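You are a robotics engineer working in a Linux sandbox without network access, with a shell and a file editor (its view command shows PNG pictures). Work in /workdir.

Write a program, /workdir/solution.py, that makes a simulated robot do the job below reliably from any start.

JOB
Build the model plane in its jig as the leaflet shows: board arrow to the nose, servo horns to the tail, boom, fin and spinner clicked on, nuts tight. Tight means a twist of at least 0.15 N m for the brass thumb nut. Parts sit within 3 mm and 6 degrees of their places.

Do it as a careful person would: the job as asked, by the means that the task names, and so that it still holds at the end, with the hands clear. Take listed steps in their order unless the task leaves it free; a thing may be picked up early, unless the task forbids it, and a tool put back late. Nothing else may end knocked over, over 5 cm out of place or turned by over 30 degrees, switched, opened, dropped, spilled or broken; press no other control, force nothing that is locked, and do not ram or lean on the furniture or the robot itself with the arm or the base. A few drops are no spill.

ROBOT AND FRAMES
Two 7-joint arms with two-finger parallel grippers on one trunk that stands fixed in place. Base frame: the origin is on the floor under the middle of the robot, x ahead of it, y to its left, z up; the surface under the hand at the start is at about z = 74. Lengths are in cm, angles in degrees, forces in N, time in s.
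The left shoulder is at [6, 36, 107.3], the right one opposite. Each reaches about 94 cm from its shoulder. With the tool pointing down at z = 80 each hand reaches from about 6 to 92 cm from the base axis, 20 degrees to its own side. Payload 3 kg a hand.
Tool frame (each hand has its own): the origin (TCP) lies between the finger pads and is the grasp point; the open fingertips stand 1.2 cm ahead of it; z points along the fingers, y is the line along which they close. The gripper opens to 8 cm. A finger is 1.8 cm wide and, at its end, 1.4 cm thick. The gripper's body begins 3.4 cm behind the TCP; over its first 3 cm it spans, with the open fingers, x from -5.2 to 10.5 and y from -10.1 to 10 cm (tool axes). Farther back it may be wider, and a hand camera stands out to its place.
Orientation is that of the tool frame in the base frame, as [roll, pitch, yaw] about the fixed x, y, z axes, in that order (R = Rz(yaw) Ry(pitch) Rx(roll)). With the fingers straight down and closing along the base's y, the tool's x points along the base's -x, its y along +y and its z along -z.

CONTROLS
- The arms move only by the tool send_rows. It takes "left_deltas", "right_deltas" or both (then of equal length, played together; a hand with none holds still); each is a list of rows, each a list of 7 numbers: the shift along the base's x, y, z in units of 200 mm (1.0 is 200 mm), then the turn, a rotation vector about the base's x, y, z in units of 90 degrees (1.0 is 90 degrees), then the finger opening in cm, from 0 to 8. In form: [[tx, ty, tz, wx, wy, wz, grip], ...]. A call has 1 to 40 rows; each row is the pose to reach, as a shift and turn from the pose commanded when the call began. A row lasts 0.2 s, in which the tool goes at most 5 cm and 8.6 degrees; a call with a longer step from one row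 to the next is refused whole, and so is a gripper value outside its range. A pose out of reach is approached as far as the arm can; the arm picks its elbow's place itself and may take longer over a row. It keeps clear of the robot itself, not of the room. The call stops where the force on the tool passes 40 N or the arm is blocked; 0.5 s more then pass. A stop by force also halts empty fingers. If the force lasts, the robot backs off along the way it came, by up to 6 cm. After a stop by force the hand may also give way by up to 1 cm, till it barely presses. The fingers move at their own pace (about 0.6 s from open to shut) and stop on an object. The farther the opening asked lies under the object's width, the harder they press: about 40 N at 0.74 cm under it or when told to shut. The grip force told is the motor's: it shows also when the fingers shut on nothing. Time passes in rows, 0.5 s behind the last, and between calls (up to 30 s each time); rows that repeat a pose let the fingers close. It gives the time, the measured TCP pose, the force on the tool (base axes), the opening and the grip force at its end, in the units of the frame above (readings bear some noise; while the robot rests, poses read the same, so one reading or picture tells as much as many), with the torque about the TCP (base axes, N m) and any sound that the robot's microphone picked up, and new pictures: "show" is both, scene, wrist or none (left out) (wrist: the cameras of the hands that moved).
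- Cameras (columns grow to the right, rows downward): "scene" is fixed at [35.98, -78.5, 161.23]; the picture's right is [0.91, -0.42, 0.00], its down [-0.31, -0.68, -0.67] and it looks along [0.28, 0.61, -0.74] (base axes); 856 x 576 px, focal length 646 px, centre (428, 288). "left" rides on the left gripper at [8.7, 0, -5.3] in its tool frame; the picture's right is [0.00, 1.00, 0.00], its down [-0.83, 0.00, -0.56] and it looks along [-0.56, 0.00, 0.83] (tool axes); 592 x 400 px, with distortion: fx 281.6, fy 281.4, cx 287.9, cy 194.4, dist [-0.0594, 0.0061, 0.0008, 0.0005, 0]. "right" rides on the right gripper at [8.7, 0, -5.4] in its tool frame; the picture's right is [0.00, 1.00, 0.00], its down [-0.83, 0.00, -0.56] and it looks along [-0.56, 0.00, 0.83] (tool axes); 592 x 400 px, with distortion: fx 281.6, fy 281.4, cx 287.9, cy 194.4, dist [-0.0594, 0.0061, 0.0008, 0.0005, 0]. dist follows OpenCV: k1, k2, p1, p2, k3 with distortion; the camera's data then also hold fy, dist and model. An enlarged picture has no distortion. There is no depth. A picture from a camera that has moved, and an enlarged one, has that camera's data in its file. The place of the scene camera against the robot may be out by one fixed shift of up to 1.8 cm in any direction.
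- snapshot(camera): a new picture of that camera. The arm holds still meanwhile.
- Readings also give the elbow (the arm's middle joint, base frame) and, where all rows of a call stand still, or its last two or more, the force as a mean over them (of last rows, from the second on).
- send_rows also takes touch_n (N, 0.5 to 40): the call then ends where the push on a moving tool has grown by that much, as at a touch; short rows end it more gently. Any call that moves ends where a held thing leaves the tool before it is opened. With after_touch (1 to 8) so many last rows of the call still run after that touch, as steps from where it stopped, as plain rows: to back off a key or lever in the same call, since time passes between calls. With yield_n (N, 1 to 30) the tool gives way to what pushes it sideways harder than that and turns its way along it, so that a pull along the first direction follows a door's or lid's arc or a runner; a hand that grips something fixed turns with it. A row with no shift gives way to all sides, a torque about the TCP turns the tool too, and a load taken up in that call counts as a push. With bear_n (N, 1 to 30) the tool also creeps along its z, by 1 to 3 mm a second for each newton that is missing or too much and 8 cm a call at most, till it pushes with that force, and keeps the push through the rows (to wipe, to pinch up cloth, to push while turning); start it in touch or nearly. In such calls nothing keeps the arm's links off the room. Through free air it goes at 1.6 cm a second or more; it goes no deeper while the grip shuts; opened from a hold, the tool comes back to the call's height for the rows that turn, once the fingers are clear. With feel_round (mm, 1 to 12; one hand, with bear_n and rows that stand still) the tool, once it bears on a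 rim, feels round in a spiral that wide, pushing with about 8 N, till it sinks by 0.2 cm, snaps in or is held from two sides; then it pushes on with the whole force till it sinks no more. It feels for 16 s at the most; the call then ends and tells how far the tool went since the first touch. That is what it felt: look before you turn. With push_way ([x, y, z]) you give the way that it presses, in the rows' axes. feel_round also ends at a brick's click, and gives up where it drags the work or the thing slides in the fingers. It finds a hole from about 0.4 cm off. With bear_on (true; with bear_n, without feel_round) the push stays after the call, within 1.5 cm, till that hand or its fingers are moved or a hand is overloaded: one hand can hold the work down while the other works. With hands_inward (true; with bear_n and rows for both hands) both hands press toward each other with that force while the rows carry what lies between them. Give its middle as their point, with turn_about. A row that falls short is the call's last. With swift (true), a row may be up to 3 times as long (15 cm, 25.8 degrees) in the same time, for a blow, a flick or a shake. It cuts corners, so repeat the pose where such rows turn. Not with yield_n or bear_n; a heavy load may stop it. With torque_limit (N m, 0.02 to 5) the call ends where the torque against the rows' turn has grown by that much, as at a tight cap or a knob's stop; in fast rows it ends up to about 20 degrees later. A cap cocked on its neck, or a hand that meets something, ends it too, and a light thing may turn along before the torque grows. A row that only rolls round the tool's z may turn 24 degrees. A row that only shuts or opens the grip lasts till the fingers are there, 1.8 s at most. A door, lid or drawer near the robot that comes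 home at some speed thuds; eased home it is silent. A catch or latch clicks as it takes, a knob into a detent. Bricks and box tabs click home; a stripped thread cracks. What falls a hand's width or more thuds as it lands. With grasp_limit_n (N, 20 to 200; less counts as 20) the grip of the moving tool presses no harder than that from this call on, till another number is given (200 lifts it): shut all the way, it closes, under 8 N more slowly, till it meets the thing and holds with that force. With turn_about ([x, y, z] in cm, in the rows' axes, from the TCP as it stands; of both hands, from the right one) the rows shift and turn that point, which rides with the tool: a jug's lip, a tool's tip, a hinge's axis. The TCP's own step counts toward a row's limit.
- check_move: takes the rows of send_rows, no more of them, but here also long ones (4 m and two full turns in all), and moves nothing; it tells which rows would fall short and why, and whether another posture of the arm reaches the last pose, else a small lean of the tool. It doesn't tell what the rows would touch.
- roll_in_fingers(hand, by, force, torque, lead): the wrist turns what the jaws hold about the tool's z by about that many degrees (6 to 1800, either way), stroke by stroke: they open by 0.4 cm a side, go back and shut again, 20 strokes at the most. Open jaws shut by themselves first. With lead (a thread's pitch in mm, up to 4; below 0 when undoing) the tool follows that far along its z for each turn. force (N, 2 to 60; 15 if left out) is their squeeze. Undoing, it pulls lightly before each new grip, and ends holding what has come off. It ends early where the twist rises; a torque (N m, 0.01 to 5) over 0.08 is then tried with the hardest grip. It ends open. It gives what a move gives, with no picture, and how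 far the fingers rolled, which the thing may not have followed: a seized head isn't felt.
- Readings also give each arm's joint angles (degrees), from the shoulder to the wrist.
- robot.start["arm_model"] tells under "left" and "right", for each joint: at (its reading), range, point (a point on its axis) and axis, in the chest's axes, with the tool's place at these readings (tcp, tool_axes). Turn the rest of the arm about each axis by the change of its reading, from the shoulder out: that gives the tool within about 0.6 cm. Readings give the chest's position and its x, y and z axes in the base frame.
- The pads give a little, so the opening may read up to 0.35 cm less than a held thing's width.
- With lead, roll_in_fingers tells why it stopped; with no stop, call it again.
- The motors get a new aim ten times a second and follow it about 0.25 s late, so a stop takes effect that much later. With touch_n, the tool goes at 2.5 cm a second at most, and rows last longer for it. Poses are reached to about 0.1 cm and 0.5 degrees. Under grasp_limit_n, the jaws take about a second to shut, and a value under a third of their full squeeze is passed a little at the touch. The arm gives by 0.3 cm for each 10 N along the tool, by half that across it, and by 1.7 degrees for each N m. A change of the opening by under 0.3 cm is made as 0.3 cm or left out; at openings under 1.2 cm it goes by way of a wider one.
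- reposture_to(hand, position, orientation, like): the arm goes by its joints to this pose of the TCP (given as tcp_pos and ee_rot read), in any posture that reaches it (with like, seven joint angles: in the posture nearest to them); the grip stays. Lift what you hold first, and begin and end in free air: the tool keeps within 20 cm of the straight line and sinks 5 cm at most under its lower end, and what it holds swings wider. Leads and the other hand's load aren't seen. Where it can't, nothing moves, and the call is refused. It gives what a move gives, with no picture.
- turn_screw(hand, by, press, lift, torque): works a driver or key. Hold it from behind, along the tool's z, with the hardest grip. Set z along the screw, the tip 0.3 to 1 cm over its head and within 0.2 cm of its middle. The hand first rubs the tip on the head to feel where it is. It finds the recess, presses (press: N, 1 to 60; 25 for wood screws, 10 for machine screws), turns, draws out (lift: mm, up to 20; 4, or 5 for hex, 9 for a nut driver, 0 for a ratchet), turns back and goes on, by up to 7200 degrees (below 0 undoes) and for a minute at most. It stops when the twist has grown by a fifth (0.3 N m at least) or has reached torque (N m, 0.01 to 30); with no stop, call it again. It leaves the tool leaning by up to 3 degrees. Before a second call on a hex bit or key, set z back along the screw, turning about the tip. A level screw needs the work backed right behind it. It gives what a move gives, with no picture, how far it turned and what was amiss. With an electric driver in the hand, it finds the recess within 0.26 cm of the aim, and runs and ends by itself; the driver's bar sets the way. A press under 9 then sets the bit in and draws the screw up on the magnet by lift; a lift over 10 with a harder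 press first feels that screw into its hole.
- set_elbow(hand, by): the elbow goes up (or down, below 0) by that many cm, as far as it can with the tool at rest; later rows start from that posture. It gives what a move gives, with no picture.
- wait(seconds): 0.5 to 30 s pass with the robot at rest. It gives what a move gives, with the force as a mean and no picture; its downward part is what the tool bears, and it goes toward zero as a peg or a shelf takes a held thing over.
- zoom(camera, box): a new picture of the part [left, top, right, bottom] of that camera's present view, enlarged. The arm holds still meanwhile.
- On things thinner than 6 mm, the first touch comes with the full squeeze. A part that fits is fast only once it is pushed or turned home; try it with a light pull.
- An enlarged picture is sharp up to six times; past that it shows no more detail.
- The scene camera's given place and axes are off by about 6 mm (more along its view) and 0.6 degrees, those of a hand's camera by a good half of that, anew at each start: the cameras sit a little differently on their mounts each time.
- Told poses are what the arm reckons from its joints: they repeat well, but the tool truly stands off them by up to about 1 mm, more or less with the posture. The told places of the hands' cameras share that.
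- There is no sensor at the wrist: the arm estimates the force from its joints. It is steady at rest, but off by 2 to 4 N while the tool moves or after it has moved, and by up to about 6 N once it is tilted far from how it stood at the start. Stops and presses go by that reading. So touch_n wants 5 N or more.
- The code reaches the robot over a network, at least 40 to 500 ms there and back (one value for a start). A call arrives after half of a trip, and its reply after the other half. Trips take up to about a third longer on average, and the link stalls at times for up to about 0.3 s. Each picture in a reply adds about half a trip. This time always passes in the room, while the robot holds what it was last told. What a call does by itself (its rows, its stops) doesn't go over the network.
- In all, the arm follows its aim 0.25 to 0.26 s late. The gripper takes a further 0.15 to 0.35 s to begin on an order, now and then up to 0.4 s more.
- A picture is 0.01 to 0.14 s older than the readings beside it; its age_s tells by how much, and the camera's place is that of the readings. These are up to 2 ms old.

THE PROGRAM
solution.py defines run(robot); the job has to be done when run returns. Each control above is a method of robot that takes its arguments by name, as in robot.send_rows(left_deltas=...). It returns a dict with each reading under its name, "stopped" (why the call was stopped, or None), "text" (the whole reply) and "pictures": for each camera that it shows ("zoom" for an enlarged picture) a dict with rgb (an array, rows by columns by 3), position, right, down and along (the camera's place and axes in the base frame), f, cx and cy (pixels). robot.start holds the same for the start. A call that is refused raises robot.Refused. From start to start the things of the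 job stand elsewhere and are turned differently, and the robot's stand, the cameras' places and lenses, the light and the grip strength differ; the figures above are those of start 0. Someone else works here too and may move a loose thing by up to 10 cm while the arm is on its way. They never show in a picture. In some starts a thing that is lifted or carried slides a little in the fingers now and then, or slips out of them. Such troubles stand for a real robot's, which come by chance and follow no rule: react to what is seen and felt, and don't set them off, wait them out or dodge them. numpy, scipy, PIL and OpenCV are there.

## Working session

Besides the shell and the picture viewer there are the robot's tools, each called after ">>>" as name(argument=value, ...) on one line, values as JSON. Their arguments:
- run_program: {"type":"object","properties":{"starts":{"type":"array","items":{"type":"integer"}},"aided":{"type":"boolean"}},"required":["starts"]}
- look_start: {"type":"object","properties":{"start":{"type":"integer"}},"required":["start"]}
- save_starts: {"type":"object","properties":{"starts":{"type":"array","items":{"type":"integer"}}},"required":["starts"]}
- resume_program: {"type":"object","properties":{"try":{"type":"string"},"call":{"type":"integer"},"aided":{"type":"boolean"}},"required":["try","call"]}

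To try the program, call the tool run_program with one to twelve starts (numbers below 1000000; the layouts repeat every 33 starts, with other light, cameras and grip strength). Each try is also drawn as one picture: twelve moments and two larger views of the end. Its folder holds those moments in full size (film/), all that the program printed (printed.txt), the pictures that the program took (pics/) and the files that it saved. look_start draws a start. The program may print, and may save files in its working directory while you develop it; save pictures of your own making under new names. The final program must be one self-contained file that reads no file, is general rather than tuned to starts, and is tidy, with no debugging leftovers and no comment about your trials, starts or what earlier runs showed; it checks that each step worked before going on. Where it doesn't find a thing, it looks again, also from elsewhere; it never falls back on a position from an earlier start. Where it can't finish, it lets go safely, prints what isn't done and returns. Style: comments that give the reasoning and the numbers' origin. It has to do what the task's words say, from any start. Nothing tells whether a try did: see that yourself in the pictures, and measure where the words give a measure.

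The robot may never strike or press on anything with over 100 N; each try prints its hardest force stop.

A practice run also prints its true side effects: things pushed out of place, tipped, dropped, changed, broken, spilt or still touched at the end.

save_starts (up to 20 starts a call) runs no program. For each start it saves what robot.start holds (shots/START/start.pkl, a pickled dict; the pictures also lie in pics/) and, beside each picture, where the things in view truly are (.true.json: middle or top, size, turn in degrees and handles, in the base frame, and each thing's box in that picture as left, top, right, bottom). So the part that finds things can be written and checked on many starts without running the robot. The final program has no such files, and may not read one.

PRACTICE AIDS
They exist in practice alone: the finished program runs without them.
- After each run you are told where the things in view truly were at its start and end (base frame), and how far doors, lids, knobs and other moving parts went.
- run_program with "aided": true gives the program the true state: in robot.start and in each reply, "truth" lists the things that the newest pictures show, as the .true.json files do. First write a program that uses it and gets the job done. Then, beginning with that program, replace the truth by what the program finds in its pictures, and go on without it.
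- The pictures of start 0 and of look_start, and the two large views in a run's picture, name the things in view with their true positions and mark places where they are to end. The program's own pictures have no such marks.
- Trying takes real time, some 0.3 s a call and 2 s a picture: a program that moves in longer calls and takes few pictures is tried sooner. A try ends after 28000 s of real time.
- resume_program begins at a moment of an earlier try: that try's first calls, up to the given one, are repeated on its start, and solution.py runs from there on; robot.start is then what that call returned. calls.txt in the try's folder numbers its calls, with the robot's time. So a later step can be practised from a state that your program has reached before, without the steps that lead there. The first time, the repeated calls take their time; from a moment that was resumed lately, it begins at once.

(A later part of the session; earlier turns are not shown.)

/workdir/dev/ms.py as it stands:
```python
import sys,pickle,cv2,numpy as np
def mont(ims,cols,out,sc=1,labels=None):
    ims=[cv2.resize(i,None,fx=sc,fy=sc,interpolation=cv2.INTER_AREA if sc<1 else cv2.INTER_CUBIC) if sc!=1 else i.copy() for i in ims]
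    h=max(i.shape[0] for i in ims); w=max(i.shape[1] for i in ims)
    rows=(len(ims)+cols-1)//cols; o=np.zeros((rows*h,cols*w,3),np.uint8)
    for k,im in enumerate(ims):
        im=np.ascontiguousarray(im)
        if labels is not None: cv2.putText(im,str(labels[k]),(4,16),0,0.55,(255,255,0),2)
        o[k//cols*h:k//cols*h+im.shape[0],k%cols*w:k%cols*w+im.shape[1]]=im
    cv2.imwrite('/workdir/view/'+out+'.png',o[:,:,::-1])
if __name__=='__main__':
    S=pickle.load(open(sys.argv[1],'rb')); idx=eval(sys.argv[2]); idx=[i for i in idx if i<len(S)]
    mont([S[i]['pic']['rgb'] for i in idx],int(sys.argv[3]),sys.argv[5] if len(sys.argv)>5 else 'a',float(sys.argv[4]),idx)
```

```bash
cd /workdir && cat src/i_plan.py
```

```text
# ----------------------------------------------------------------------------------------------
# Choosing arm and grip for a part, and the stops on the table that it may need on its way.
# ----------------------------------------------------------------------------------------------

# From this far back along the tool the camera sees a part at 37 degrees to the fingers.
HOVER = 6.5


def lean(R):
    """The cost of tool axes: fingers straight down are best, and the line that they close along should be level."""
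    down, tilt = np.degrees(np.arccos(np.clip(-R[..., 2, 2], -1, 1))), np.degrees(np.arcsin(np.minimum(np.abs(R[..., 2, 1]), 1)))
    return np.where((down < 92) & (tilt < 17), (down / 55) ** 2 + (tilt / 15) ** 2, np.inf)


class Stance:
    """An arm's way to stand at a part in the pose T: the margins' costs over a grip's shifts, and all other cost."""

    def __init__(self, T, crowding, cost):
        self.T, self.crowding, self.cost = T, crowding, cost


class Station:
    """Where a part is taken or left: any of some poses, which it leaves or enters by the shift `out`."""

    def __init__(self, bench, poses, obstacles, margins, out=3 * Z, upright=False):
        self.bench, self.poses, self.obstacles, self.margins = bench, np.array(poses), obstacles, margins
        self.out, self.upright, self.known = out, upright, {}
        middle = self.poses[:, :3, 3].mean(0)
        self.points = obstacles.points[np.sum((obstacles.points - middle) ** 2, 1) < 34 ** 2]
        self.arms = [arm for arm in bench.arms if np.linalg.norm((middle - arm.chain.shoulder)[:2]) < 104]

    def leans(self, grip):
        costs = lean(self.poses @ grip.T)
        return np.where(costs < 1e-3, costs, np.inf) if self.upright else costs

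    def stances(self, grip, arm):
        """The few best ways for that arm to stand here with that grip."""
        if grip not in self.known:
            self.known[grip] = [Stance(T, grip.crowding(T, self.points, self.bench.plane[2, 3], self.margins)
                                       + np.where(self.upright * grip.sideways, np.inf, 0)[:, None], cost)
                                for T, cost in zip(self.poses, self.leans(grip)) if cost < np.inf]
        if (grip, arm) not in self.known:
            found, other = [], self.bench.other(arm)
            for stance in self.known[grip]:
                costs = grip.costs + stance.crowding
                tool = stance.T @ grip.at(costs.argmin())
                if costs.min() < np.inf and np.linalg.norm((tool[:3, 3] - arm.chain.shoulder)[:2]) < 90:
                    q, strain = arm.chain.posture(tool)
                    if strain < 8 and self.obstacles.arm_gap(arm.chain.balls(q), other.balls(other.parked)) > -0.5:
                        found.append((costs.min(), Stance(stance.T, stance.crowding, stance.cost + 0.4 * strain)))
            self.known[grip, arm] = [stance for _, stance in sorted(found, key=lambda f: f[0] + f[1].cost)[:5]]
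        return self.known[grip, arm]

    def margin(self, cost):
        return next(margin for margin in self.margins if margin.cost == cost)


class Move:
    """One arm carries a part from `source` to `goal`, with the tool at `hold` in the part's frame."""

    def __init__(self, arm, grip, take, taken, put, left):
        costs = grip.costs + taken.crowding + left.crowding
        index = costs.argmin()
        self.cost = costs.flat[index] + taken.cost + left.cost
        if self.cost < np.inf:
            self.arm, self.grip, self.hold, self.source, self.goal = arm, grip, grip.at(index), taken.T, left.T
            self.take, self.put = take, put
            self.opening = min(grip.width + 2 * take.margin(taken.crowding.flat[index]).pads, 8)
            self.release = min(grip.width + 2 * put.margin(left.crowding.flat[index]).pads, 8)

    def __lt__(self, other):
        return self.cost < other.cost

    def works(self, bench):
        """Follows the whole move through, and keeps the poses and postures at its `hover` and `above` its goal."""
        def follow(T, q, shifted):
            for s in (0.25, 0.5, 0.75, 1):
                here, last = shift(*s * shifted) @ T, q
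                q = None if last is None else self.arm.chain.posture(here, last)[0]
                if q is None or np.abs(q - last).max() > 30:
                    return None
            return here, q

        taking, leaving = ((T, self.arm.chain.posture(T)[0]) for T in (self.source @ self.hold, self.goal @ self.hold))
        self.hover, self.above = follow(*taking, -HOVER * taking[0][:3, 2]), follow(*leaving, self.put.out)
        return bool(self.hover and self.above and follow(*leaving, -HOVER / 2 * leaving[0][:3, 2]) and bench.route(
            self.arm, taking, self.above, self.take.obstacles, self.grip.width, (self.grip.shape, inv(self.hold))))


def moves(kind, take, put):
    """The moves from one station to another, about in the order of their cost."""
    bounds = [(grip.cost + take.leans(grip).min() + put.leans(grip).min(), grip) for grip in kind.grips]
    waiting = []
    for bound, grip in sorted((b for b in bounds if b[0] < np.inf), key=lambda b: b[0]):
        # What a grip costs beyond this bound is seldom under 0.5.
        while waiting and waiting[0].cost < bound + 0.5:
            yield heapq.heappop(waiting)
        for arm in take.arms:
            if arm in put.arms and grip.costs.min() < np.inf:
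                for taken in take.stances(grip, arm):
                    for move in (Move(arm, grip, take, taken, put, left) for left in put.stances(grip, arm)):
                        if move.cost < np.inf:
                            heapq.heappush(waiting, move)
    yield from sorted(waiting)


class Planner(Bench):
    def __init__(self, robot):
        super().__init__(robot)
        self.steps, spare = leaflet_steps(), list(self.parts)
        for step in self.steps:
            step.part = spare.pop([part.kind for part in spare].index(step.kind))

    def target(self, step):
        """Where the step's part belongs, and the way out from there."""
        base = self.plane if step.on is None else step.on.part.T if step.on.part.mounted else self.target(step.on)[0]
        return base @ step.place, base[:3, :3] @ step.out

    def coming(self, steps):
        """The parts of those steps that are still to do, as they will stand."""
        return [(step.kind.shape, self.target(step)[0]) for step in steps if not step.part.mounted]

    def source(self, part, T, obstacles):
        return Station(self, [T @ S for S in part.kind.alike], obstacles, TAKING)

    def seat(self, step, obstacles, short=0.0):
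        """The station at the step's place, or `short` of it for a grip that can't go the whole way."""
        T, out = self.target(step)
        return Station(self, [shift(*short * out) @ T @ S for S in step.kind.alike], obstacles, LEAVING,
                       (step.lead + 1 - short) * out, step.fix == "thread")

    def spots(self, part):
        """Free places on the table, best first: in easy reach of both arms, and away from the plane as it will be."""
        things = Obstacles(self.plane, self.things(part) + self.coming(self.steps))
        spots = apply(self.plane, list(itertools.product(np.arange(-46, 40, 2.0), np.arange(-36 + part.shape.radius, 20, 2), [0])))
        free = cKDTree(things.points[:, :2]).query(spots[:, :2])[0] - part.shape.radius
        reach = np.array([np.linalg.norm((spots - arm.chain.shoulder)[:, :2], axis=1) for arm in self.arms])
        costs = np.maximum(reach.max(0) - 62, 0) / 8 + np.maximum(45 - reach.min(0), 0) / 6 + np.maximum(9 - free, 0) / 2 \
            + np.linalg.norm(spots - part.T[:3, 3], axis=1) / 60
        chosen = []
        for spot in spots[np.argsort(costs)][(free > 2)[np.argsort(costs)]]:
            if len(chosen) < 2 and all(np.linalg.norm(spot - other) > 12 for other in chosen):
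                chosen.append(spot)
        return chosen

    def stops(self, part, obstacles):
        """Stations on the table, for each way that the part can lie.  The hand can turn a part by some 85 degrees
        between two stops, so the part may also be left on an edge, to rock the last 14 degrees by itself."""
        stations, table = [], self.plane[2, 3]
        for spot in self.spots(part):
            for rest in part.kind.rests:
                centred = shift(*-apply(rest, part.shape.middle)[:2]) @ rest
                tilts = [turn(axis, 14 * s) for axis in (X, Y) for s in SIDES]
                for count, rocks in ((18, [np.eye(4)]), (8, tilts))[:1 + (rest[2, :3] @ part.T[2, :3] < 0.7)]:
                    poses = [part.kind.grounded(shift(*spot) @ S @ rock @ centred, table) for S in spins(count) for rock in rocks]
                    stations.append(Station(self, poses, obstacles, LEAVING[:1]))
        return stations

    def onward(self, part, take, via, seats, count, limit):
        """The first move of a way to one of the seats by `count` of the stops, whose last move costs under the limit."""
        if not count:
            for seat in seats:
                cheap = itertools.takewhile(lambda move: move.cost < limit, moves(part.kind, take, seat))
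                sound = (move for move in cheap if move.cost + 3 * move.grip.cost < limit)
                for move in itertools.islice(sound, 12):
                    if move.works(self):
                        return move
            return None
        for stop in via:
            tried = []
            for move in itertools.islice(moves(part.kind, take, stop), 80):
                if len(tried) < 5 and time.process_time() < self.patience \
                        and not any(part.kind.same(move.goal, goal, 1, 50) for goal in tried) and move.works(self):
                    tried.append(move.goal)
                    there = self.source(part, part.kind.settled(move.goal, self.plane[2, 3]), (stop if count > 1 else seats[0]).obstacles)
                    if self.onward(part, there, via, seats, count - 1, limit):
                        return move
        return None

    def plan(self, step):
        """The next move for the step's part and whether it mounts it, as things will stand at the step's turn."""
        part, earlier = step.part, self.steps[:self.steps.index(step)]
        now = self.obstacles(part)
        then = Obstacles(self.plane, self.things(part, *[s.part for s in earlier if not s.part.mounted]) + self.coming(earlier))
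        seats = [self.seat(step, then, short) for short in (0, 0.55) if step.lead > short + 0.5 and not (short and step.fix == "thread")]
        # A part that lies where the plane will grow has to go elsewhere first.
        ahead = self.coming(earlier)
        in_way = ahead and Obstacles(self.plane, ahead).gap(part.shape, part.T) < 1.5
        takes, via = (self.source(part, part.T, then), self.source(part, part.T, now)), self.stops(part, now)
        # A stop on the table is worth it where it leads to a much better hold.
        for count, limit in ((0, 5), (1, 5), (0, 14), (1, 14), (2, 14)):
            self.patience = time.process_time() + 12
            move = (count or not in_way) and self.onward(part, takes[count > 0], via, seats, count, limit)
            if move:
                return move, not count
        # What lies upside down is first turned onto its side.
        for stop in via if part.T[2, 2] < -0.7 else ():
            for move in itertools.islice(moves(part.kind, takes[1], stop), 12) if abs(stop.poses[0][2, 2]) < 0.5 else ():
                if move.works(self):
                    return move, False
        return None, False
```

```bash
cd /workdir && cat src/j_job.py dev/rec.py dev/s3.py dev/build.py dev/lib.py
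```

```text
# ----------------------------------------------------------------------------------------------
# The job: taking parts, setting them down or in place, and checking each of these.
# ----------------------------------------------------------------------------------------------

class Job(Planner):
    def take_stock(self):
        first = [Picture(self.robot.start["pictures"][arm.side], arm.camera, fingers(arm.tool, arm.gap)) for arm in self.arms]
        self.plane = self.find_jig(first)
        pictures = self.survey()
        self.calibrate(pictures)
        self.leaflet = self.find_leaflet(pictures)
        self.locate(self.parts, pictures)

    def views(self, arm, part, T, near):
        """Pictures of a part in the pose T: a close one round the point `near`, and a whole one if the part is large."""
        if part.shape.radius < 4:
            return [arm.picture(apply(T, part.shape.middle), part.shape.radius + 0.3)]
        return [arm.picture(near, 3.0), arm.picture()]

    def search(self, part, near):
        """Looks for a part that isn't where it was thought to be: round that point, then all over the table."""
        arm = min(self.arms, key=lambda arm: np.linalg.norm(arm.chain.shoulder - near))
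        self.park(self.other(arm))
        part.T, pictures = None, []
        toward = unit((arm.chain.shoulder - near) * (1, 1, 0))
        for angle in (0, 70, -70):
            side = apply(turn(Z, angle), toward)
            if self.look_from(arm, np.r_[near[:2], self.plane[2, 3] + 28] + 10 * side, np.r_[near[:2], self.plane[2, 3]], -side):
                pictures.append(arm.picture())
                if len(pictures) > 1:
                    self.locate([part], pictures, dropped=True)
                    if part.T is not None:
                        return
        self.locate([part], self.survey(), dropped=True)

    def take(self, part, move):
        """Takes a part from the table, after a close look at it."""
        arm = move.arm
        self.park(self.other(arm))
        self.travel(arm, *move.hover)
        arm.jaws(move.opening)
        site = move.grip.T[:3, 3]
        fit = self.settle(part, move.source, self.views(arm, part, move.source, apply(move.source, site)), 0.5)
        self.log("  hover", f"{fit.support:.2f}/{fit.count}", fit.moved[:3], np.degrees(fit.moved[3:]))
        if fit.support < 0.45:
            self.search(part, apply(part.T, part.shape.middle))
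            raise Trouble("it isn't where it was")
        # A round part shows no turn about its axis.
        source = shift(*(apply(fit.T, site) - apply(move.source, site))) @ move.source if part.kind.round and abs(fit.T[2, 2]) > 0.7 \
            else min((fit.T @ S for S in part.kind.alike), key=lambda T: angle_between(T, move.source))
        part.T = source = part.kind.grounded(source, self.plane[2, 3])
        if not part.kind.same(source, move.source, 0.4, 5):
            raise Trouble("it has moved a little")
        tool = source @ move.hold
        arm.go(tool @ shift(0, 0, -3.0))
        left = arm.feel(tool, 8, 0.4)
        if np.linalg.norm(left) > 0.25:
            raise Trouble(f"the hand touched something {np.linalg.norm(left):.1f} cm early")
        # Shutting centres the part between the pads and turns its faces square to them.
        part.in_hand = shift(*(apply(inv(arm.tool) @ source, site) - apply(inv(move.hold), site)) * (1, 0, 1)) @ inv(move.hold)
        arm.jaws(0)
        self.log("  shut", left, "gap %.2f of %.2f" % (arm.gap, move.grip.width), arm.reply[arm.side + "_grasp_force"])
        if not -0.55 < arm.gap - move.grip.width < 0.15:
            part.in_hand = None
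            raise Trouble(f"the jaws shut to {arm.gap:.1f} cm, not {move.grip.width:.1f} cm")

    def check_hold(self, arm, part, pictures):
        """Measures how the part sits in the fingers.  It can slide along the pads and turn about their normal."""
        T, others = arm.tool @ part.in_hand, self.things(part)
        firm = Fit(part.shape, T, pictures, (0.07, 0.06, 0.07, 0.7, 1.0, 0.7), 0.25, arm.tool, arm.tool[:3, 3], others)
        slid = Fit(part.shape, T, pictures, (0.5, 0.06, 0.5, 1.0, 10, 1.0), 1.0, arm.tool, arm.tool[:3, 3], others)
        fit = slid if slid.support > firm.support + 0.06 else firm
        self.log("  hold", f"{firm.support:.2f} {slid.support:.2f}/{firm.count}", firm.moved[:3], np.degrees(firm.moved[3:]), slid.moved[:3], np.degrees(slid.moved[3:]))
        if fit.support < 0.4:
            raise Trouble("it doesn't show in the fingers as it should")
        part.in_hand = inv(arm.tool) @ fit.T

    def base_seen(self, step, pictures, part_pose):
        """The pose of what the step's part goes on, as these pictures show it: this takes out the arm's own error."""
        base, where = step.on and step.on.part, self.target(step)[0][:3, 3]
        shape, T = (base.shape, base.T) if base else (FUSELAGE, self.plane)
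        others = [thing for thing in self.things(step.part, base) if thing[0] is not shape] + [(step.kind.shape, part_pose)]
        fit = Fit(shape, T, pictures, (0.12, 0.12, 0.1, *[0.7 if base else 0.2] * 3), 0.3, pivot=where, others=others)
        self.log("  base", f"{fit.support:.2f}/{fit.count}", fit.moved[:3], np.degrees(fit.moved[3:]), np.sqrt(np.diag(fit.covariance))[:3] * 10)
        return fit.T @ inv(T) if fit.support > 0.35 else np.eye(4)

    def let_go(self, arm, part, opening):
        part.T, part.in_hand = arm.tool @ part.in_hand, None
        arm.jaws(opening)
        arm.go(arm.aim @ shift(0, 0, -HOVER / 2), 0.6)

    def set_down(self, part, move, T):
        """Sets the held part down on the table, in about the pose T."""
        arm = move.arm
        self.travel(arm, shift(0, 0, 3) @ T @ move.hold, part=part)
        self.check_hold(arm, part, self.views(arm, part, arm.tool @ part.in_hand, arm.tool[:3, 3]))
        tool = part.kind.grounded(T @ move.hold @ part.in_hand, self.plane[2, 3] + 0.04) @ inv(part.in_hand)
        arm.go(shift(0, 0, 0.8) @ tool, 1.0)
        left = arm.feel(tool)
        self.log("  down", left)
        self.let_go(arm, part, move.release)
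        part.T = part.kind.settled(part.T, self.plane[2, 3])

    def insert(self, step, move):
        """Brings the held part onto its pegs or into its pocket, aiming by a picture that shows both."""
        arm, part = move.arm, step.part
        seat, out = self.target(step)
        self.travel(arm, *move.above, part=part)
        for attempt in range(4):
            pictures = self.views(arm, part, arm.tool @ part.in_hand, arm.tool[:3, 3])
            pictures += [arm.picture(seat[:3, 3] + step.lead / 2 * out, 4.5)] if len(pictures) < 2 else []
            self.check_hold(arm, part, pictures)
            goal = self.base_seen(step, pictures, arm.tool @ part.in_hand) @ move.goal
            tool, way = goal @ inv(part.in_hand), np.linalg.norm(move.put.out) - 1
            arm.go(shift(*(way + 0.4) * out) @ tool, 0.4)
            left = -arm.feel(tool) @ out
            self.log("  in", "left %.2f of %.2f" % (left, way), arm.force, (arm.reply["stopped"] or "")[:60], arm.clicks)
            if 0.12 < left < way - 0.35:
                left = -arm.feel(tool, 15) @ out
                self.log("  on", "left %.2f" % left, arm.force, (arm.reply["stopped"] or "")[:60], arm.clicks)
            if left < way - 0.35 or step.fix == "thread":
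                return tool
            arm.go(shift(*(way + 1) * out) @ tool, 0.5)
        raise Trouble("it doesn't go in")

    def press(self, arm, out, clicks):
        """Pushes the held part home, harder each time, till it clicks."""
        for newtons in (12, 22, 33):
            if arm.clicks > clicks:
                break
            before = arm.tool
            arm.rows([arm.aim] * 6, bear_n=newtons, push_way=(-out).tolist())
            arm.aim = arm.tool
            self.log("  press", newtons, (arm.tool - before)[:3, 3], arm.force, arm.reply["text"].split("chest axes")[1][60:300].replace("\n", " / "))
        return arm.clicks > clicks

    def tighten(self, arm):
        for _ in range(5):
            before = arm.tool
            reply = arm.call("roll_in_fingers", hand=arm.side, by=1800, force=15, torque=0.25, lead=1.0)
            arm.aim, arm.opening = arm.tool, arm.gap
            self.log("  roll", (arm.tool - before)[:3, 3], arm.gap, reply["stopped"], reply["text"].split("chest axes")[1][60:500].replace("\n", " / "))
            if reply["stopped"]:
                break

    def check_seat(self, arm, step):
        """Looks at the part in its place; returns how far out it stands along its way in, and its other errors."""
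        part, (seat, out) = step.part, self.target(step)
        pictures = self.views(arm, part, part.T, seat[:3, 3])
        pictures += [arm.picture(seat[:3, 3], 4.5)] if len(pictures) < 2 else []
        drift = self.base_seen(step, pictures, part.T)
        seat = min((seat @ S for S in part.kind.alike), key=lambda T: angle_between(T, part.T))
        axes = pose(np.c_[unit(np.cross(self.plane[:3, 1], out)), self.plane[:3, 1], out], (0, 0, 0))
        others = [(shape, drift @ T) for shape, T in self.things(part)]
        fit = Fit(part.shape, drift @ seat, pictures, (0.06, 0.06, 0.4, 1.5, 1.5, 1.5), 0.7, axes, (drift @ seat)[:3, 3], others)
        self.log("  seat", f"{fit.support:.2f}/{fit.count}", fit.moved[:3], np.degrees(fit.moved[3:]))
        part.T = inv(drift) @ fit.T
        return fit

    def mount(self, step, move):
        arm, part, clicks = move.arm, step.part, move.arm.clicks
        self.insert(step, move)
        out = self.target(step)[1]
        if step.fix == "click" and np.linalg.norm(move.put.out) > step.lead + 0.9:
            self.press(arm, out, clicks)
        if step.fix == "thread":
            self.tighten(arm)
        self.let_go(arm, part, move.release)
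        self.check_seat(arm, step)
        part.mounted = True

    def advance(self, step, mounting):
        """Brings the step's part to where it can be mounted from and, if asked to, mounts it."""
        part = step.part
        for _ in range(8):
            if part.T is None:
                self.locate([part], self.survey(), dropped=True)
            move, last = self.plan(step)
            if move is None:
                raise Trouble("no way to take it was found")
            if last and not mounting:
                return
            self.log(step.kind.name, "mount" if last else "stop", describe(move))
            try:
                self.take(part, move)
                if last:
                    return self.mount(step, move)
                self.set_down(part, move, move.goal)
            except Trouble as trouble:
                self.log("  TROUBLE", trouble)
                self.recover(part, move)

    def recover(self, part, move):
        """After a trouble: a part that is still held goes back to where it lay, and a lost one is looked for."""
        arm = move.arm
        if part.in_hand is None:
            arm.jaws(move.opening)
            return
        if arm.gap > 0.5:
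            try:
                return self.set_down(part, move, move.source)
            except Trouble:
                if arm.gap > 0.5:
                    raise
        part.in_hand = None
        self.search(part, arm.tool[:3, 3])

    def build(self):
        for k, step in enumerate(self.steps):
            if not step.part.mounted:
                # From the boom on, the plane overhangs the table: first clear away what would be caught under it.
                for later in self.steps[k + 1:] if step.kind is BOOM else ():
                    self.advance(later, False)
                    self.checkpoint()
                self.advance(step, True)
                self.checkpoint()
        for arm in self.arms:
            self.park(arm)

    def checkpoint(self):
        pass


import pickle as _pk, time as _tm, traceback as _tb
np.set_printoptions(precision=2, suppress=True, linewidth=200)
def _pack(o):
    o = dict(o)
    if o.get("pictures"):
        o["pictures"] = {k: {**v, "rgb": cv2.imencode(".png", np.ascontiguousarray(v["rgb"]))[1].tobytes()} for k, v in o["pictures"].items()}
    return o
class Recorder:
    """dev only: keeps every call and reply"""
    def __init__(self, robot):
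        self._r, self.start, self.Refused = robot, robot.start, robot.Refused
        self._f = open("log.pkl", "wb"); self.n = 0
        self.note("start", _pack(robot.start))
    def note(self, *a):
        _pk.dump(a, self._f); self._f.flush()
    def __getattr__(self, name):
        def call(**kw):
            try: o = getattr(self._r, name)(**kw)
            except self.Refused as e:
                self.note("refused", name, kw, str(e)); print("REFUSED", name, str(e)[:200]); raise
            self.n += 1; self.t = o.get("t") or self.__dict__.get("t")
            self.note("call", name, kw, _pack(o))
            return o
        return call
def guarded(f):
    def run(robot):
        robot = Recorder(robot); t0 = _tm.time()
        try: f(robot)
        except Exception:
            _tb.print_exc(limit=-3)
        print(robot.n, "calls, sim %.0f s, real %.0f s" % (getattr(robot, "t", 0) or 0, _tm.time() - t0))
    return run

import warnings; warnings.filterwarnings('ignore',message='Gimbal')
def show(T): return np.r_[T[:3,3],Rotation.from_matrix(T[:3,:3]).as_euler('xyz',degrees=True)]
def describe(m):
    t=lambda T:'%+.0f'%(np.degrees(np.arccos(np.clip(-T[2,2],-1,1)))*(1 if T[2,0]>=0 else -1))
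    return f"{m.arm.side[0]} c{m.cost:.1f} w{m.grip.width:.1f}+{m.opening-m.grip.width:.1f}/{m.release-m.grip.width:.1f} {t(m.source@m.hold)}>{t(m.goal@m.hold)} h{m.hold[:3,3]}"
def state_of(b):
    return dict(plane=b.plane, leaflet=b.leaflet, cams=[(a.camera.error, a.camera.cast) for a in b.arms], parts=[p.T for p in b.parts],
                mounted=[p.mounted for p in b.parts], arms=[(a.aim, a.opening, a.clicks) for a in b.arms], n=b.robot.n)
def harness(b):
    f = open("log.txt", "w"); states = []
    def log(*w): f.write("%d " % b.robot.n + " ".join(map(str, w)) + "\n"); f.flush()
    def checkpoint():
        states.append(state_of(b)); _pk.dump(states, open("states.pkl", "wb"))
        if len(states) == 1: _pk.dump(states[0], open("state.pkl", "wb"))
    b.log, b.checkpoint = log, checkpoint
def restore(b, S):
    b.plane, b.leaflet = S["plane"], S["leaflet"]
    for a, (e, c), (aim, op, ck) in zip(b.arms, S["cams"], S["arms"]): a.camera.error, a.camera.cast, a.aim, a.opening, a.clicks = e, c, aim, op, ck
    for p, T, m in zip(b.parts, S["parts"], S["mounted"]): p.T, p.mounted = T, m

@guarded
def run(robot):
    b = Job(robot); harness(b); b.take_stock(); b.checkpoint(); b.build()
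import sys,glob
s=''.join(open(f).read() for f in sorted(glob.glob('/workdir/src/*.py')))
if len(sys.argv)>1:
    s='import os; os.environ["OPENBLAS_NUM_THREADS"]="1"\n'+s+open('/workdir/dev/rec.py').read()+''.join(open('/workdir/dev/'+a).read() for a in sys.argv[1:])
compile(s,'solution.py','exec'); open('/workdir/solution.py','w').write(s); print(len(s.splitlines()),'lines')
import os; os.environ["OPENBLAS_NUM_THREADS"]="1"
import warnings; warnings.filterwarnings('ignore',message='Gimbal')
import sys,pickle,json,glob,time
sys.path.insert(0,'/workdir/dev')
for _f in sorted(glob.glob('/workdir/src/*.py')): exec(compile(open(_f).read(),_f,'exec'))
from ms import mont
np.set_printoptions(precision=2,suppress=True,linewidth=190)
def show(T): return np.r_[T[:3,3],Rotation.from_matrix(T[:3,:3]).as_euler('xyz',degrees=True)]
def tp(o,s): return pose(Rotation.from_euler('xyz',o[s+'_ee_rot'],degrees=True).as_matrix(),o[s+'_tcp_pos'])
def overlay(p,items,sc=1,others=(),sig=1.3):
    im=cv2.resize(p.rgb,None,fx=sc,fy=sc,interpolation=cv2.INTER_CUBIC)
    for sh,T in items:
        t=Trace(p,sh,T,3*sig,[(a,b) for a,b in list(items)+list(others) if a is not sh or b is not T],most=1500)
        if not len(t.at): continue
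        su=t.support(inv(p.T)@T,sig)
        for uv,s in zip(t.uv,su):
            u,v=((uv+.5)*sc-.5).round().astype(int); im[v,u]=(0,255,0) if s>.4 else (255,0,0); im[v,min(u+1,im.shape[1]-1)]=im[v,u]
    return im
def unpack(o):
    o=dict(o)
    if o.get('pictures'): o['pictures']={k:{**v,'rgb':cv2.imdecode(np.frombuffer(v['rgb'],np.uint8),1)} for k,v in o['pictures'].items()}
    return o
def rundir(r):
    return r if os.path.isdir(r) else sorted(glob.glob(f'/workdir/runs/{r}'))[-1]
def readlog(r):
    L=[]
    with open(rundir(r)+'/log.pkl','rb') as f:
        while True:
            try: L.append(pickle.load(f))
            except EOFError: return L
class Fake:
    class Refused(Exception): pass
    def __init__(s,st): s.start=st
def survey_of(r,count=14):
    L=readlog(r); st=unpack(L[0][1]); b=Bench(Fake(st)); first=[Picture(st['pictures'][a.side],a.camera,fingers(a.tool,8)) for a in b.arms]; P=[]
    for e in L[1:]:
        if e[0]!='call': continue
        o=unpack(e[3])
        if 'left_tcp_pos' in o:
            for a in b.arms: a.read(o); a.aim=a.tool
        elif e[1]=='snapshot' and len(P)<count:
            a=b.arms[e[2]['camera']=='right']; P.append(Picture(o['pictures'][a.side],a.camera,fingers(a.tool,a.gap)))
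            if len(P)==count: break
    return b,first,P
def bench_of(r):
    d=rundir(r)
    with open(d+'/log.pkl','rb') as f: st=unpack(pickle.load(f)[1])
    S=pickle.load(open(d+'/state.pkl','rb')); b=(Job if 'Job' in globals() else Planner)(Fake(st))
    b.plane,b.leaflet=S['plane'],S['leaflet']
    for a,(e,c) in zip(b.arms,S['cams']):
        a.camera.error,a.camera.cast=e,c; a.aim=a.tool=a.parking; a.q=a.chain.posture(a.parking)[0]
    for p,T in zip(b.parts,S['parts']): p.T=None if T is None else p.kind.grounded(T,b.plane[2,3])
    return b
```

```bash
cd /workdir && cat runs/021_start0/log.txt | cut -c1-220 | head -90; cat dev/lg.py dev/pv.py dev/ms.py dev/g2.py
```

```text
30 cal 14 [ 62.02  -8.52  73.99  -0.    -0.   -90.01] [array([ 0.14,  0.11,  0.15,  0.4 ,  0.18, -0.07]), array([ 0.16,  0.09, -0.37,  0.25,  0.18, -0.01])] rest [0.05 0.07 0.05]
30 leaflet 0.35083095729351044 0.9278784790641438 [-6.47 25.28  0.43  0.21 -0.05  0.43]
30 red-tipped wing    merit 0.85 0.75/0.85 [  75.42  -35.77   73.87    0.07    0.   -156.97]
30 green-tipped wing  merit 0.64 0.70/0.81 [ 58.97 -41.36  73.85  -0.09   0.07  29.06]
30 tailplane          merit 0.67 0.76/0.80 [ 51.51  30.39  73.95   0.1   -0.   -91.56]
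30 fin                merit 1.06 0.80/0.73 [ 35.77 -24.65  74.86  96.44   0.04 116.22]
30 boom               merit 1.34 0.91/0.71 0.88/0.53 0.87/0.50 0.85/0.45 0.82/0.44 0.80/0.46 [ 68.26   4.66  73.87  -0.01   0.05 -87.85]
30 bridge             merit 1.35 0.92/0.91 0.87/0.74 0.80/0.71 [ 82.05 -23.99  73.91  -0.12  -0.03   6.94]
30 battery            merit 0.38 0.86/0.79 [73.11 44.22 73.97  0.02  0.08 65.56]
30 propeller          merit 0.51 0.69/0.72 [  84.99   30.28   73.84    0.05   -0.03 -150.56]
30 motor              merit 1.02 0.76/0.72 0.72/0.71 [ 47.37  -1.89  73.9   -0.    -0.03 -73.17]
30 board              merit 1.14 0.74/0.82 [ 71.46 -16.99  73.92   0.04   0.01  45.87]
30 receiver           merit 1.78 0.93/0.75 0.85/0.40 0.83/0.32 [ 49.34  10.04  73.83  -0.     0.   133.2 ]
30 thumb nut          merit 1.85 0.91/0.79 [76.97 -1.22 73.9  -0.01 -0.02 42.88]
30 thumb nut          merit 1.73 0.93/0.79 [ 53.43   1.02  73.87  -0.03  -0.02 131.41]
30 spacer             merit 1.39 0.92/0.79 [ 55.42  17.    73.92  -0.03  -0.01 132.21]
30 spacer             merit 1.31 0.88/0.86 [ 76.45   3.43  73.92  -0.02   0.01 135.16]
30 spacer             merit 0.36 0.94/0.82 [ 62.06  27.91  73.94   0.    -0.   106.88]
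30 spacer             merit 0.34 0.94/0.75 [ 41.39  38.    74.    -0.01  -0.   158.  ]
30 servo              merit 0.63 0.78/0.63 [ 56.6    8.    73.89   0.07   0.07 -88.84]
30 servo              merit 0.47 0.74/0.66 [44.51 18.36 73.92  0.   -0.03 85.63]
30 spinner            merit 0.47 0.65/0.80 0.65/0.42 0.59/0.45 0.59/0.57 [ 54.48 -24.12  75.18 180.    83.38 172.66]
30 servo mount l c3.0 w1.3+1.2/0.2 +40>+40 h[-1.09  0.    2.6 ]
34   hover 0.63/429 [ 0.02 -0.02  0.03] [0.02 0.05 0.14]
37   shut [-0.01 -0.04 -0.02] gap 1.27 of 1.30 40.1
44   hold 0.72 0.72/680 [-0.01 -0.12  0.02] [-1.07  0.14  0.17] [-0.01 -0.12  0.01] [-1.08  0.12  0.18]
44   base 0.83/661 [0.05 0.09 0.02] [ 0.06 -0.18 -0.15] [0.03 0.04 0.11]
46   in left 0.05 of 1.00 [-1.6  1.2  1.7]  0
50   base 0.82/1083 [-0.01  0.06  0.03] [ 0.07 -0.08  0.01] [0.03 0.03 0.11]
50   seat 0.69/833 [-0.07 -0.    0.03] [-0.47  0.52  0.05]
50 servo mount l c1.2 w1.3+1.2/0.2 -0>-0 h[-0.    0.    2.35]
55   hover 0.62/519 [ 0.04  0.01 -0.01] [-0.06  0.07  0.42]
58   shut [-0.    0.01  0.  ] gap 1.27 of 1.30 40.4
65   hold 0.61 0.60/726 [-0.02  0.09 -0.12] [-0.03 -0.09  0.42] [-0.02  0.09 -0.12] [-0.01 -0.12  0.4 ]
65   base 0.79/811 [0.   0.05 0.04] [0.26 0.13 0.05] [0.02 0.05 0.06]
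67   in left 0.06 of 1.00 [0.  0.8 1.1]  0
71   base 0.78/957 [0.08 0.06 0.05] [ 0.11  0.08 -0.04] [0.02 0.05 0.07]
71   seat 0.60/852 [-0.03 -0.01 -0.02] [-0.2   1.1   0.27]
71 receiver mount l c0.8 w4.0+1.2/0.7 -0>-0 h[-0.  0.  2.]
76   hover 0.77/198 [ 0.05 -0.13 -0.05] [ 0.02 -0.01 -0.34]
79   shut [-0.04 -0.   -0.03] gap 3.90 of 4.00 40.0
85   hold 0.93 0.93/291 [ 0.06  0.1  -0.04] [-0.18 -0.44 -0.05] [ 0.06  0.1  -0.04] [-0.21 -0.5  -0.08]
85   base 0.73/484 [0.07 0.03 0.08] [ 0.27  0.16 -0.05] [0.02 0.06 0.04]
87   in left 0.03 of 0.60 [-0.6  0.2  1.7]  0
91   base 0.76/767 [0.06 0.05 0.05] [ 0.29  0.08 -0.03] [0.02 0.06 0.06]
91   seat 0.84/266 [-0.01  0.02 -0.03] [ 0.39  0.49 -0.34]
91 battery mount l c0.9 w3.0+1.2/0.7 -0>-0 h[-0.   0.   2.2]
96   hover 0.84/438 [-0.01 -0.07 -0.02] [ 0.14 -0.04  1.31]
99   shut [-0.01 -0.03 -0.03] gap 2.92 of 3.00 40.2
106   hold 0.90 0.90/640 [-0.03  0.09  0.01] [0.25 0.36 0.06] [-0.03  0.09  0.01] [0.25 0.36 0.06]
106   base 0.85/499 [0.07 0.03 0.06] [ 0.22  0.14 -0.06] [0.02 0.05 0.03]
108   in left -0.03 of 0.80 [-0.4  0.9  0. ]  0
112   base 0.66/760 [0.08 0.07 0.07] [ 0.11  0.05 -0.07] [0.02 0.04 0.04]
112   seat 0.92/797 [ 0.01  0.01 -0.  ] [ 0.02  0.26 -0.04]
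112 spacer mount l c1.5 w1.2+1.2/0.2 +0>-0 h[0.3  0.   1.57]
117   hover 0.86/235 [ 0.01 -0.07 -0.01] [ -0.07   0.02 -16.85]
120   shut [ 0.01  0.01 -0.05] gap 1.04 of 1.20 40.0
127   hold 0.65 0.63/206 [-0.31  0.06  0.09] [ 0.24  2.83 -0.03] [-0.33  0.05  0.11] [0.07 3.11 0.09]
127   base 0.81/460 [0.07 0.03 0.06] [ 0.07  0.18 -0.06] [0.04 0.07 0.06]
129   in left 0.94 of 2.40 [-0.6 -0.8  0.6] stopped in row 12 (left hand): the force on the tool changed 0
130   on left 0.25 [ 0.6 -3.7  2. ]  0
134   base 0.80/516 [-0.02  0.07  0.04] [ 0.14  0.17 -0.11] [0.04 0.07 0.06]
134   seat 0.86/233 [-0.01  0.02 -0.02] [-0.12 -0.19  0.12]
134 spacer mount l c1.7 w1.2+1.2/0.2 -0>-0 h[0.3  0.   1.57]
140   hover 0.87/233 [-0.01 -0.05 -0.04] [ -0.01  -0.06 -19.12]
143   shut [ 0.01 -0.06 -0.02] gap 1.10 of 1.20 40.2
150   hold 0.77 0.69/229 [-0.07  0.06  0.18] [-0.09 -1.3   0.05] [-0.17  0.06  0.21] [0.3  2.81 0.09]
150   base 0.78/459 [-0.01  0.07  0.05] [ 0.1   0.01 -0.13] [0.04 0.07 0.07]
152   in left 2.23 of 2.40 [-0.7  0.2  0.9] stopped in row 6 (left hand): the force on the tool changed  0
155   hold 0.76 0.69/240 [ 0.    0.03 -0.01] [ 0.32 -0.09  0.13] [-0.09  0.05  0.01] [1.03 4.12 0.03]
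155   base 0.77/455 [-0.02  0.07  0.05] [ 0.05  0.09 -0.12] [0.04 0.07 0.07]
157   in left 2.25 of 2.40 [-0.8 -0.2  1.2] stopped in row 7 (left hand): the force on the tool changed  0
160   hold 0.77 0.68/235 [-0.   -0.01 -0.01] [-0.34 -0.11  0.11] [-0.1   0.02  0.  ] [ 0.79  4.25 -0.05]
160   base 0.79/453 [-0.02  0.08  0.03] [ 0.08  0.03 -0.11] [0.04 0.07 0.06]
162   in left 2.26 of 2.40 [ 0.5 -0.6  1.1] stopped in row 6 (left hand): the force on the tool changed  0
165   hold 0.59 0.60/241 [-0.03  0.02  0.03] [0.56 1.71 0.01] [-0.04  0.03  0.03] [ 0.93  2.64 -0.02]
165   base 0.78/460 [-0.01  0.08  0.05] [ 0.04 -0.04 -0.09] [0.04 0.07 0.07]
167   in left 2.23 of 2.40 [-0.6  0.7  0.2] stopped in row 7 (left hand): the force on the tool changed  0
168   TROUBLE it doesn't go in
173   hold 0.67 0.67/125 [-0.13 -0.14 -0.09] [-0.54  2.73  0.03] [-0.14 -0.14 -0.08] [-0.56  2.99 -0.01]
175   down [0.03 0.   0.02]
177 spacer mount l c1.7 w1.2+1.2/0.2 +0>-0 h[0.3  0.   1.57]
180   hover 0.87/233 [-0.08  0.12 -0.05] [-0.02 -0.06 -5.58]
183   shut [ 0.01 -0.02 -0.01] gap 1.09 of 1.20 40.2
190   hold 0.79 0.70/233 [0.02 0.08 0.12] [ 0.01 -1.38  0.12] [-0.07  0.1   0.15] [0.98 2.89 0.08]
190   base 0.77/452 [-0.02  0.08  0.06] [ 0.07  0.02 -0.08] [0.04 0.07 0.07]
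192   in left 2.28 of 2.40 [-0.5  0.1  1.1] stopped in row 7 (left hand): the force on the tool changed  0
195   hold 0.79 0.70/243 [-0.02  0.03  0.02] [ 0.08 -0.13  0.15] [-0.12  0.05  0.05] [1.11 4.11 0.25]
195   base 0.77/459 [-0.    0.05  0.05] [ 0.08  0.07 -0.08] [0.04 0.07 0.06]
197   in left 2.26 of 2.40 [-0.8  0.4  0.5] stopped in row 6 (left hand): the force on the tool changed  0
exec(open('/workdir/dev/lib.py').read())
L=[e for e in readlog(sys.argv[1]) if e[0]=='call']; a,z=int(sys.argv[2]),int(sys.argv[3])
for i,e in enumerate(L,1):
    if a<=i<=z:
        kw,o=e[2],e[3]; s=kw.get('hand') or kw.get('camera') or ('left' if 'left_deltas' in kw else 'right')
        opt={k:v for k,v in kw.items() if k in('touch_n','bear_n','feel_round','by')}
        if s+'_tcp_pos' in o: print(i,e[1][:6],s[0],len(kw.get(s+'_deltas',[])),opt or '','t%.1f'%o['t'],np.array(o[s+'_tcp_pos']),np.array(o[s+'_ee_rot']),'F',np.array(o[s+'_contact_force']).round(0),'g',o[s+'_finger_gap'],o[s+'_grasp_force'],(o['stopped'] or '')[:40])
        else: print(i,e[1])
exec(open('/workdir/dev/lib.py').read())
L=[e for e in readlog(sys.argv[1]) if e[0]=='call']
ims=[list(unpack(L[int(n)-1][3])['pictures'].values())[0]['rgb'] for n in sys.argv[2:]]
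mont(ims,2 if len(ims)<5 else 3,'a',1 if len(ims)<5 else .75)
import sys,pickle,cv2,numpy as np
def mont(ims,cols,out,sc=1,labels=None):
    ims=[cv2.resize(i,None,fx=sc,fy=sc,interpolation=cv2.INTER_AREA if sc<1 else cv2.INTER_CUBIC) if sc!=1 else i.copy() for i in ims]
    h=max(i.shape[0] for i in ims); w=max(i.shape[1] for i in ims)
    rows=(len(ims)+cols-1)//cols; o=np.zeros((rows*h,cols*w,3),np.uint8)
    for k,im in enumerate(ims):
        im=np.ascontiguousarray(im)
        if labels is not None: cv2.putText(im,str(labels[k]),(4,16),0,0.55,(255,255,0),2)
        o[k//cols*h:k//cols*h+im.shape[0],k%cols*w:k%cols*w+im.shape[1]]=im
    cv2.imwrite('/workdir/view/'+out+'.png',o[:,:,::-1])
if __name__=='__main__':
    S=pickle.load(open(sys.argv[1],'rb')); idx=eval(sys.argv[2]); idx=[i for i in idx if i<len(S)]
    mont([S[i]['pic']['rgb'] for i in idx],int(sys.argv[3]),sys.argv[5] if len(sys.argv)>5 else 'a',float(sys.argv[4]),idx)
exec(open('/workdir/dev/lib.py').read())
def desc(m):
    t=lambda T:'%+.0f'%(np.degrees(np.arccos(np.clip(-T[2,2],-1,1)))*(1 if T[2,0]>=0 else -1))
    return f"{m.arm.side[0]} c{m.cost:.1f} w{m.grip.width:.1f}+{m.opening-m.grip.width:.1f}/{m.release-m.grip.width:.1f} {t(m.source@m.hold)}>{t(m.goal@m.hold)} h{m.hold[:3,3]}"
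def sim(r,verbose):
    b=bench_of(r); out=[]; t0=time.time(); total=0; bad=set()
    def go(st,mount):
        nonlocal total
        p=st.part
        if p.T is None or st in bad: bad.add(st); return
        line=''; t=time.time(); n=0; at=show(inv(b.plane)@p.T); at=np.r_[apply(inv(b.plane),apply(p.T,p.shape.middle))[:2],at[5]].round()
        for k in range(4):
            m,final=b.plan(st)
            if m is None: line+=' FAIL'; bad.add(st); break
            if final and not mount: break
            line+=' | '+desc(m); p.T=p.kind.settled(m.goal,b.plane[2,3]); n+=1
            if final: break
        total+=n
        if not final or n>2 or m.cost>5 or time.time()-t>15: out.append(f"{st.kind.name}{at}:{n}{'FAIL' if not final else ' c%.1f'%m.cost} {time.time()-t:.0f}s")
        if verbose and line: print(f"{st.kind.name[:9]:9s} {time.time()-t:4.1f}s",line,flush=True)
    for i,st in enumerate(b.steps):
        if st.kind is BOOM:
            for later in b.steps[i+1:]: go(later,False)
        go(st,True); st.part.T=b.target(st)[0]; st.part.mounted=True
    print(r,'%.0fs'%(time.time()-t0),total,'moves',' '.join(out),flush=True)
for r in sys.argv[1:]: sim(r,len(sys.argv)==2)
```

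```bash
cd /workdir && python dev/lg.py 021_start0 135 160; ls runs/021_start0 runs/021_start0/pics | head -30; cat dev/f3.py
```

```text
135 send_r l 1  t242.0 [60.1  -6.44 87.18] [180.    2.7 119.7] F [-0.  0.  1.] g 1.45 0.0 
136 repost l 0  t243.2 [60.16 -6.59 89.91] [180.    2.8 119.7] F [-0.  0.  0.] g 1.45 0.1 
137 repost l 0  t245.3 [76.74  3.33 90.04] [-179.8    0.   150.3] F [-1.  0.  0.] g 1.45 0.0 
138 repost l 0  t246.8 [76.75  3.29 82.09] [-179.9    0.   150.2] F [-0.  1.  1.] g 1.45 0.1 
139 send_r l 1  t248.3 [76.74  3.29 82.1 ] [-179.9    0.   150.2] F [-0.  0.  1.] g 2.45 0.0 
140 zoom
141 send_r l 3  t250.5 [76.74  3.27 78.64] [-179.9    0.1  150.2] F [0. 0. 2.] g 2.45 0.0 
142 send_r l 8 {'touch_n': 8} t253.1 [76.69  3.29 75.58] [-179.9    0.   150.2] F [-1. -0.  0.] g 2.45 0.0 
143 send_r l 1  t254.6 [76.7   3.29 75.59] [-179.9    0.   150.2] F [-1. -0.  1.] g 1.1 40.2 
144 send_r l 3  t256.3 [76.71  3.27 78.75] [-179.9    0.   150.2] F [0. 1. 1.] g 1.18 0.2 
145 repost l 0  t257.7 [76.72  3.28 89.96] [-179.9    0.1  150.2] F [0. 0. 0.] g 1.1 39.7 
146 repost l 0  t260.7 [63.65 -7.01 90.02] [180.    0.1  60.3] F [-1.  0. -0.] g 1.1 39.8 
147 repost l 0  t261.9 [63.66 -6.99 87.16] [179.9   0.   59.8] F [-0.  1.  0.] g 1.1 40.4 
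148 send_r l 1  t263.0 [63.68 -6.99 85.85] [180.    0.   59.8] F [-1.  0.  0.] g 1.1 40.5 
149 zoom
150 zoom
151 send_r l 2  t265.8 [63.62 -6.76 85.48] [-179.9   -1.3   59.8] F [-1. -0.  0.] g 1.1 40.5 
152 send_r l 15 {'touch_n': 6.0} t268.0 [63.64 -6.83 84.89] [-179.9   -1.3   59.8] F [-1.  0.  1.] g 1.1 39.9 stopped in row 6 (left hand): the force 
153 send_r l 3  t269.5 [63.65 -6.77 86.06] [-179.9   -1.3   59.8] F [-1.  0. -1.] g 1.1 40.2 
154 zoom
155 zoom
156 send_r l 2  t272.2 [63.64 -6.77 85.43] [-179.8   -1.3   59.8] F [-2.  0.  1.] g 1.1 40.2 
157 send_r l 15 {'touch_n': 6.0} t274.5 [63.7  -6.81 84.9 ] [179.8  -1.3  60.2] F [-1. -0.  1.] g 1.1 40.0 stopped in row 7 (left hand): the force 
158 send_r l 3  t276.1 [63.52 -6.68 86.02] [179.9  -1.3  60.2] F [-0.  0. -0.] g 1.1 40.0 
159 zoom
160 zoom
runs/021_start0:
calls.txt
film
film.png
log.pkl
log.txt
pics
printed.txt
solution.py
state.pkl
states.pkl

runs/021_start0/pics:
000_left.json
000_left.png
000_right.json
000_right.png
000_scene.json
000_scene.png
003_left.json
003_left.png
006_left.json
006_left.png
009_left.json
009_left.png
011_left.json
011_left.png
014_left.json
014_left.png
017_left.json
exec(open('/workdir/dev/lib.py').read())
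b,first,P=survey_of(sys.argv[1]); t=time.time()
b.plane=b.find_jig(first); print(show(b.plane))
print(b.calibrate(P),time.time()-t)
b.leaflet=b.find_leaflet(P); print(time.time()-t)
b.locate(b.parts,P); print(time.time()-t,[p.kind.name for p in b.parts if p.T is None])
mont([overlay(P[i],b.things()[3:],2,b.things()[:2]) for i in (1,5,8,12)],2,'a',.7)
```

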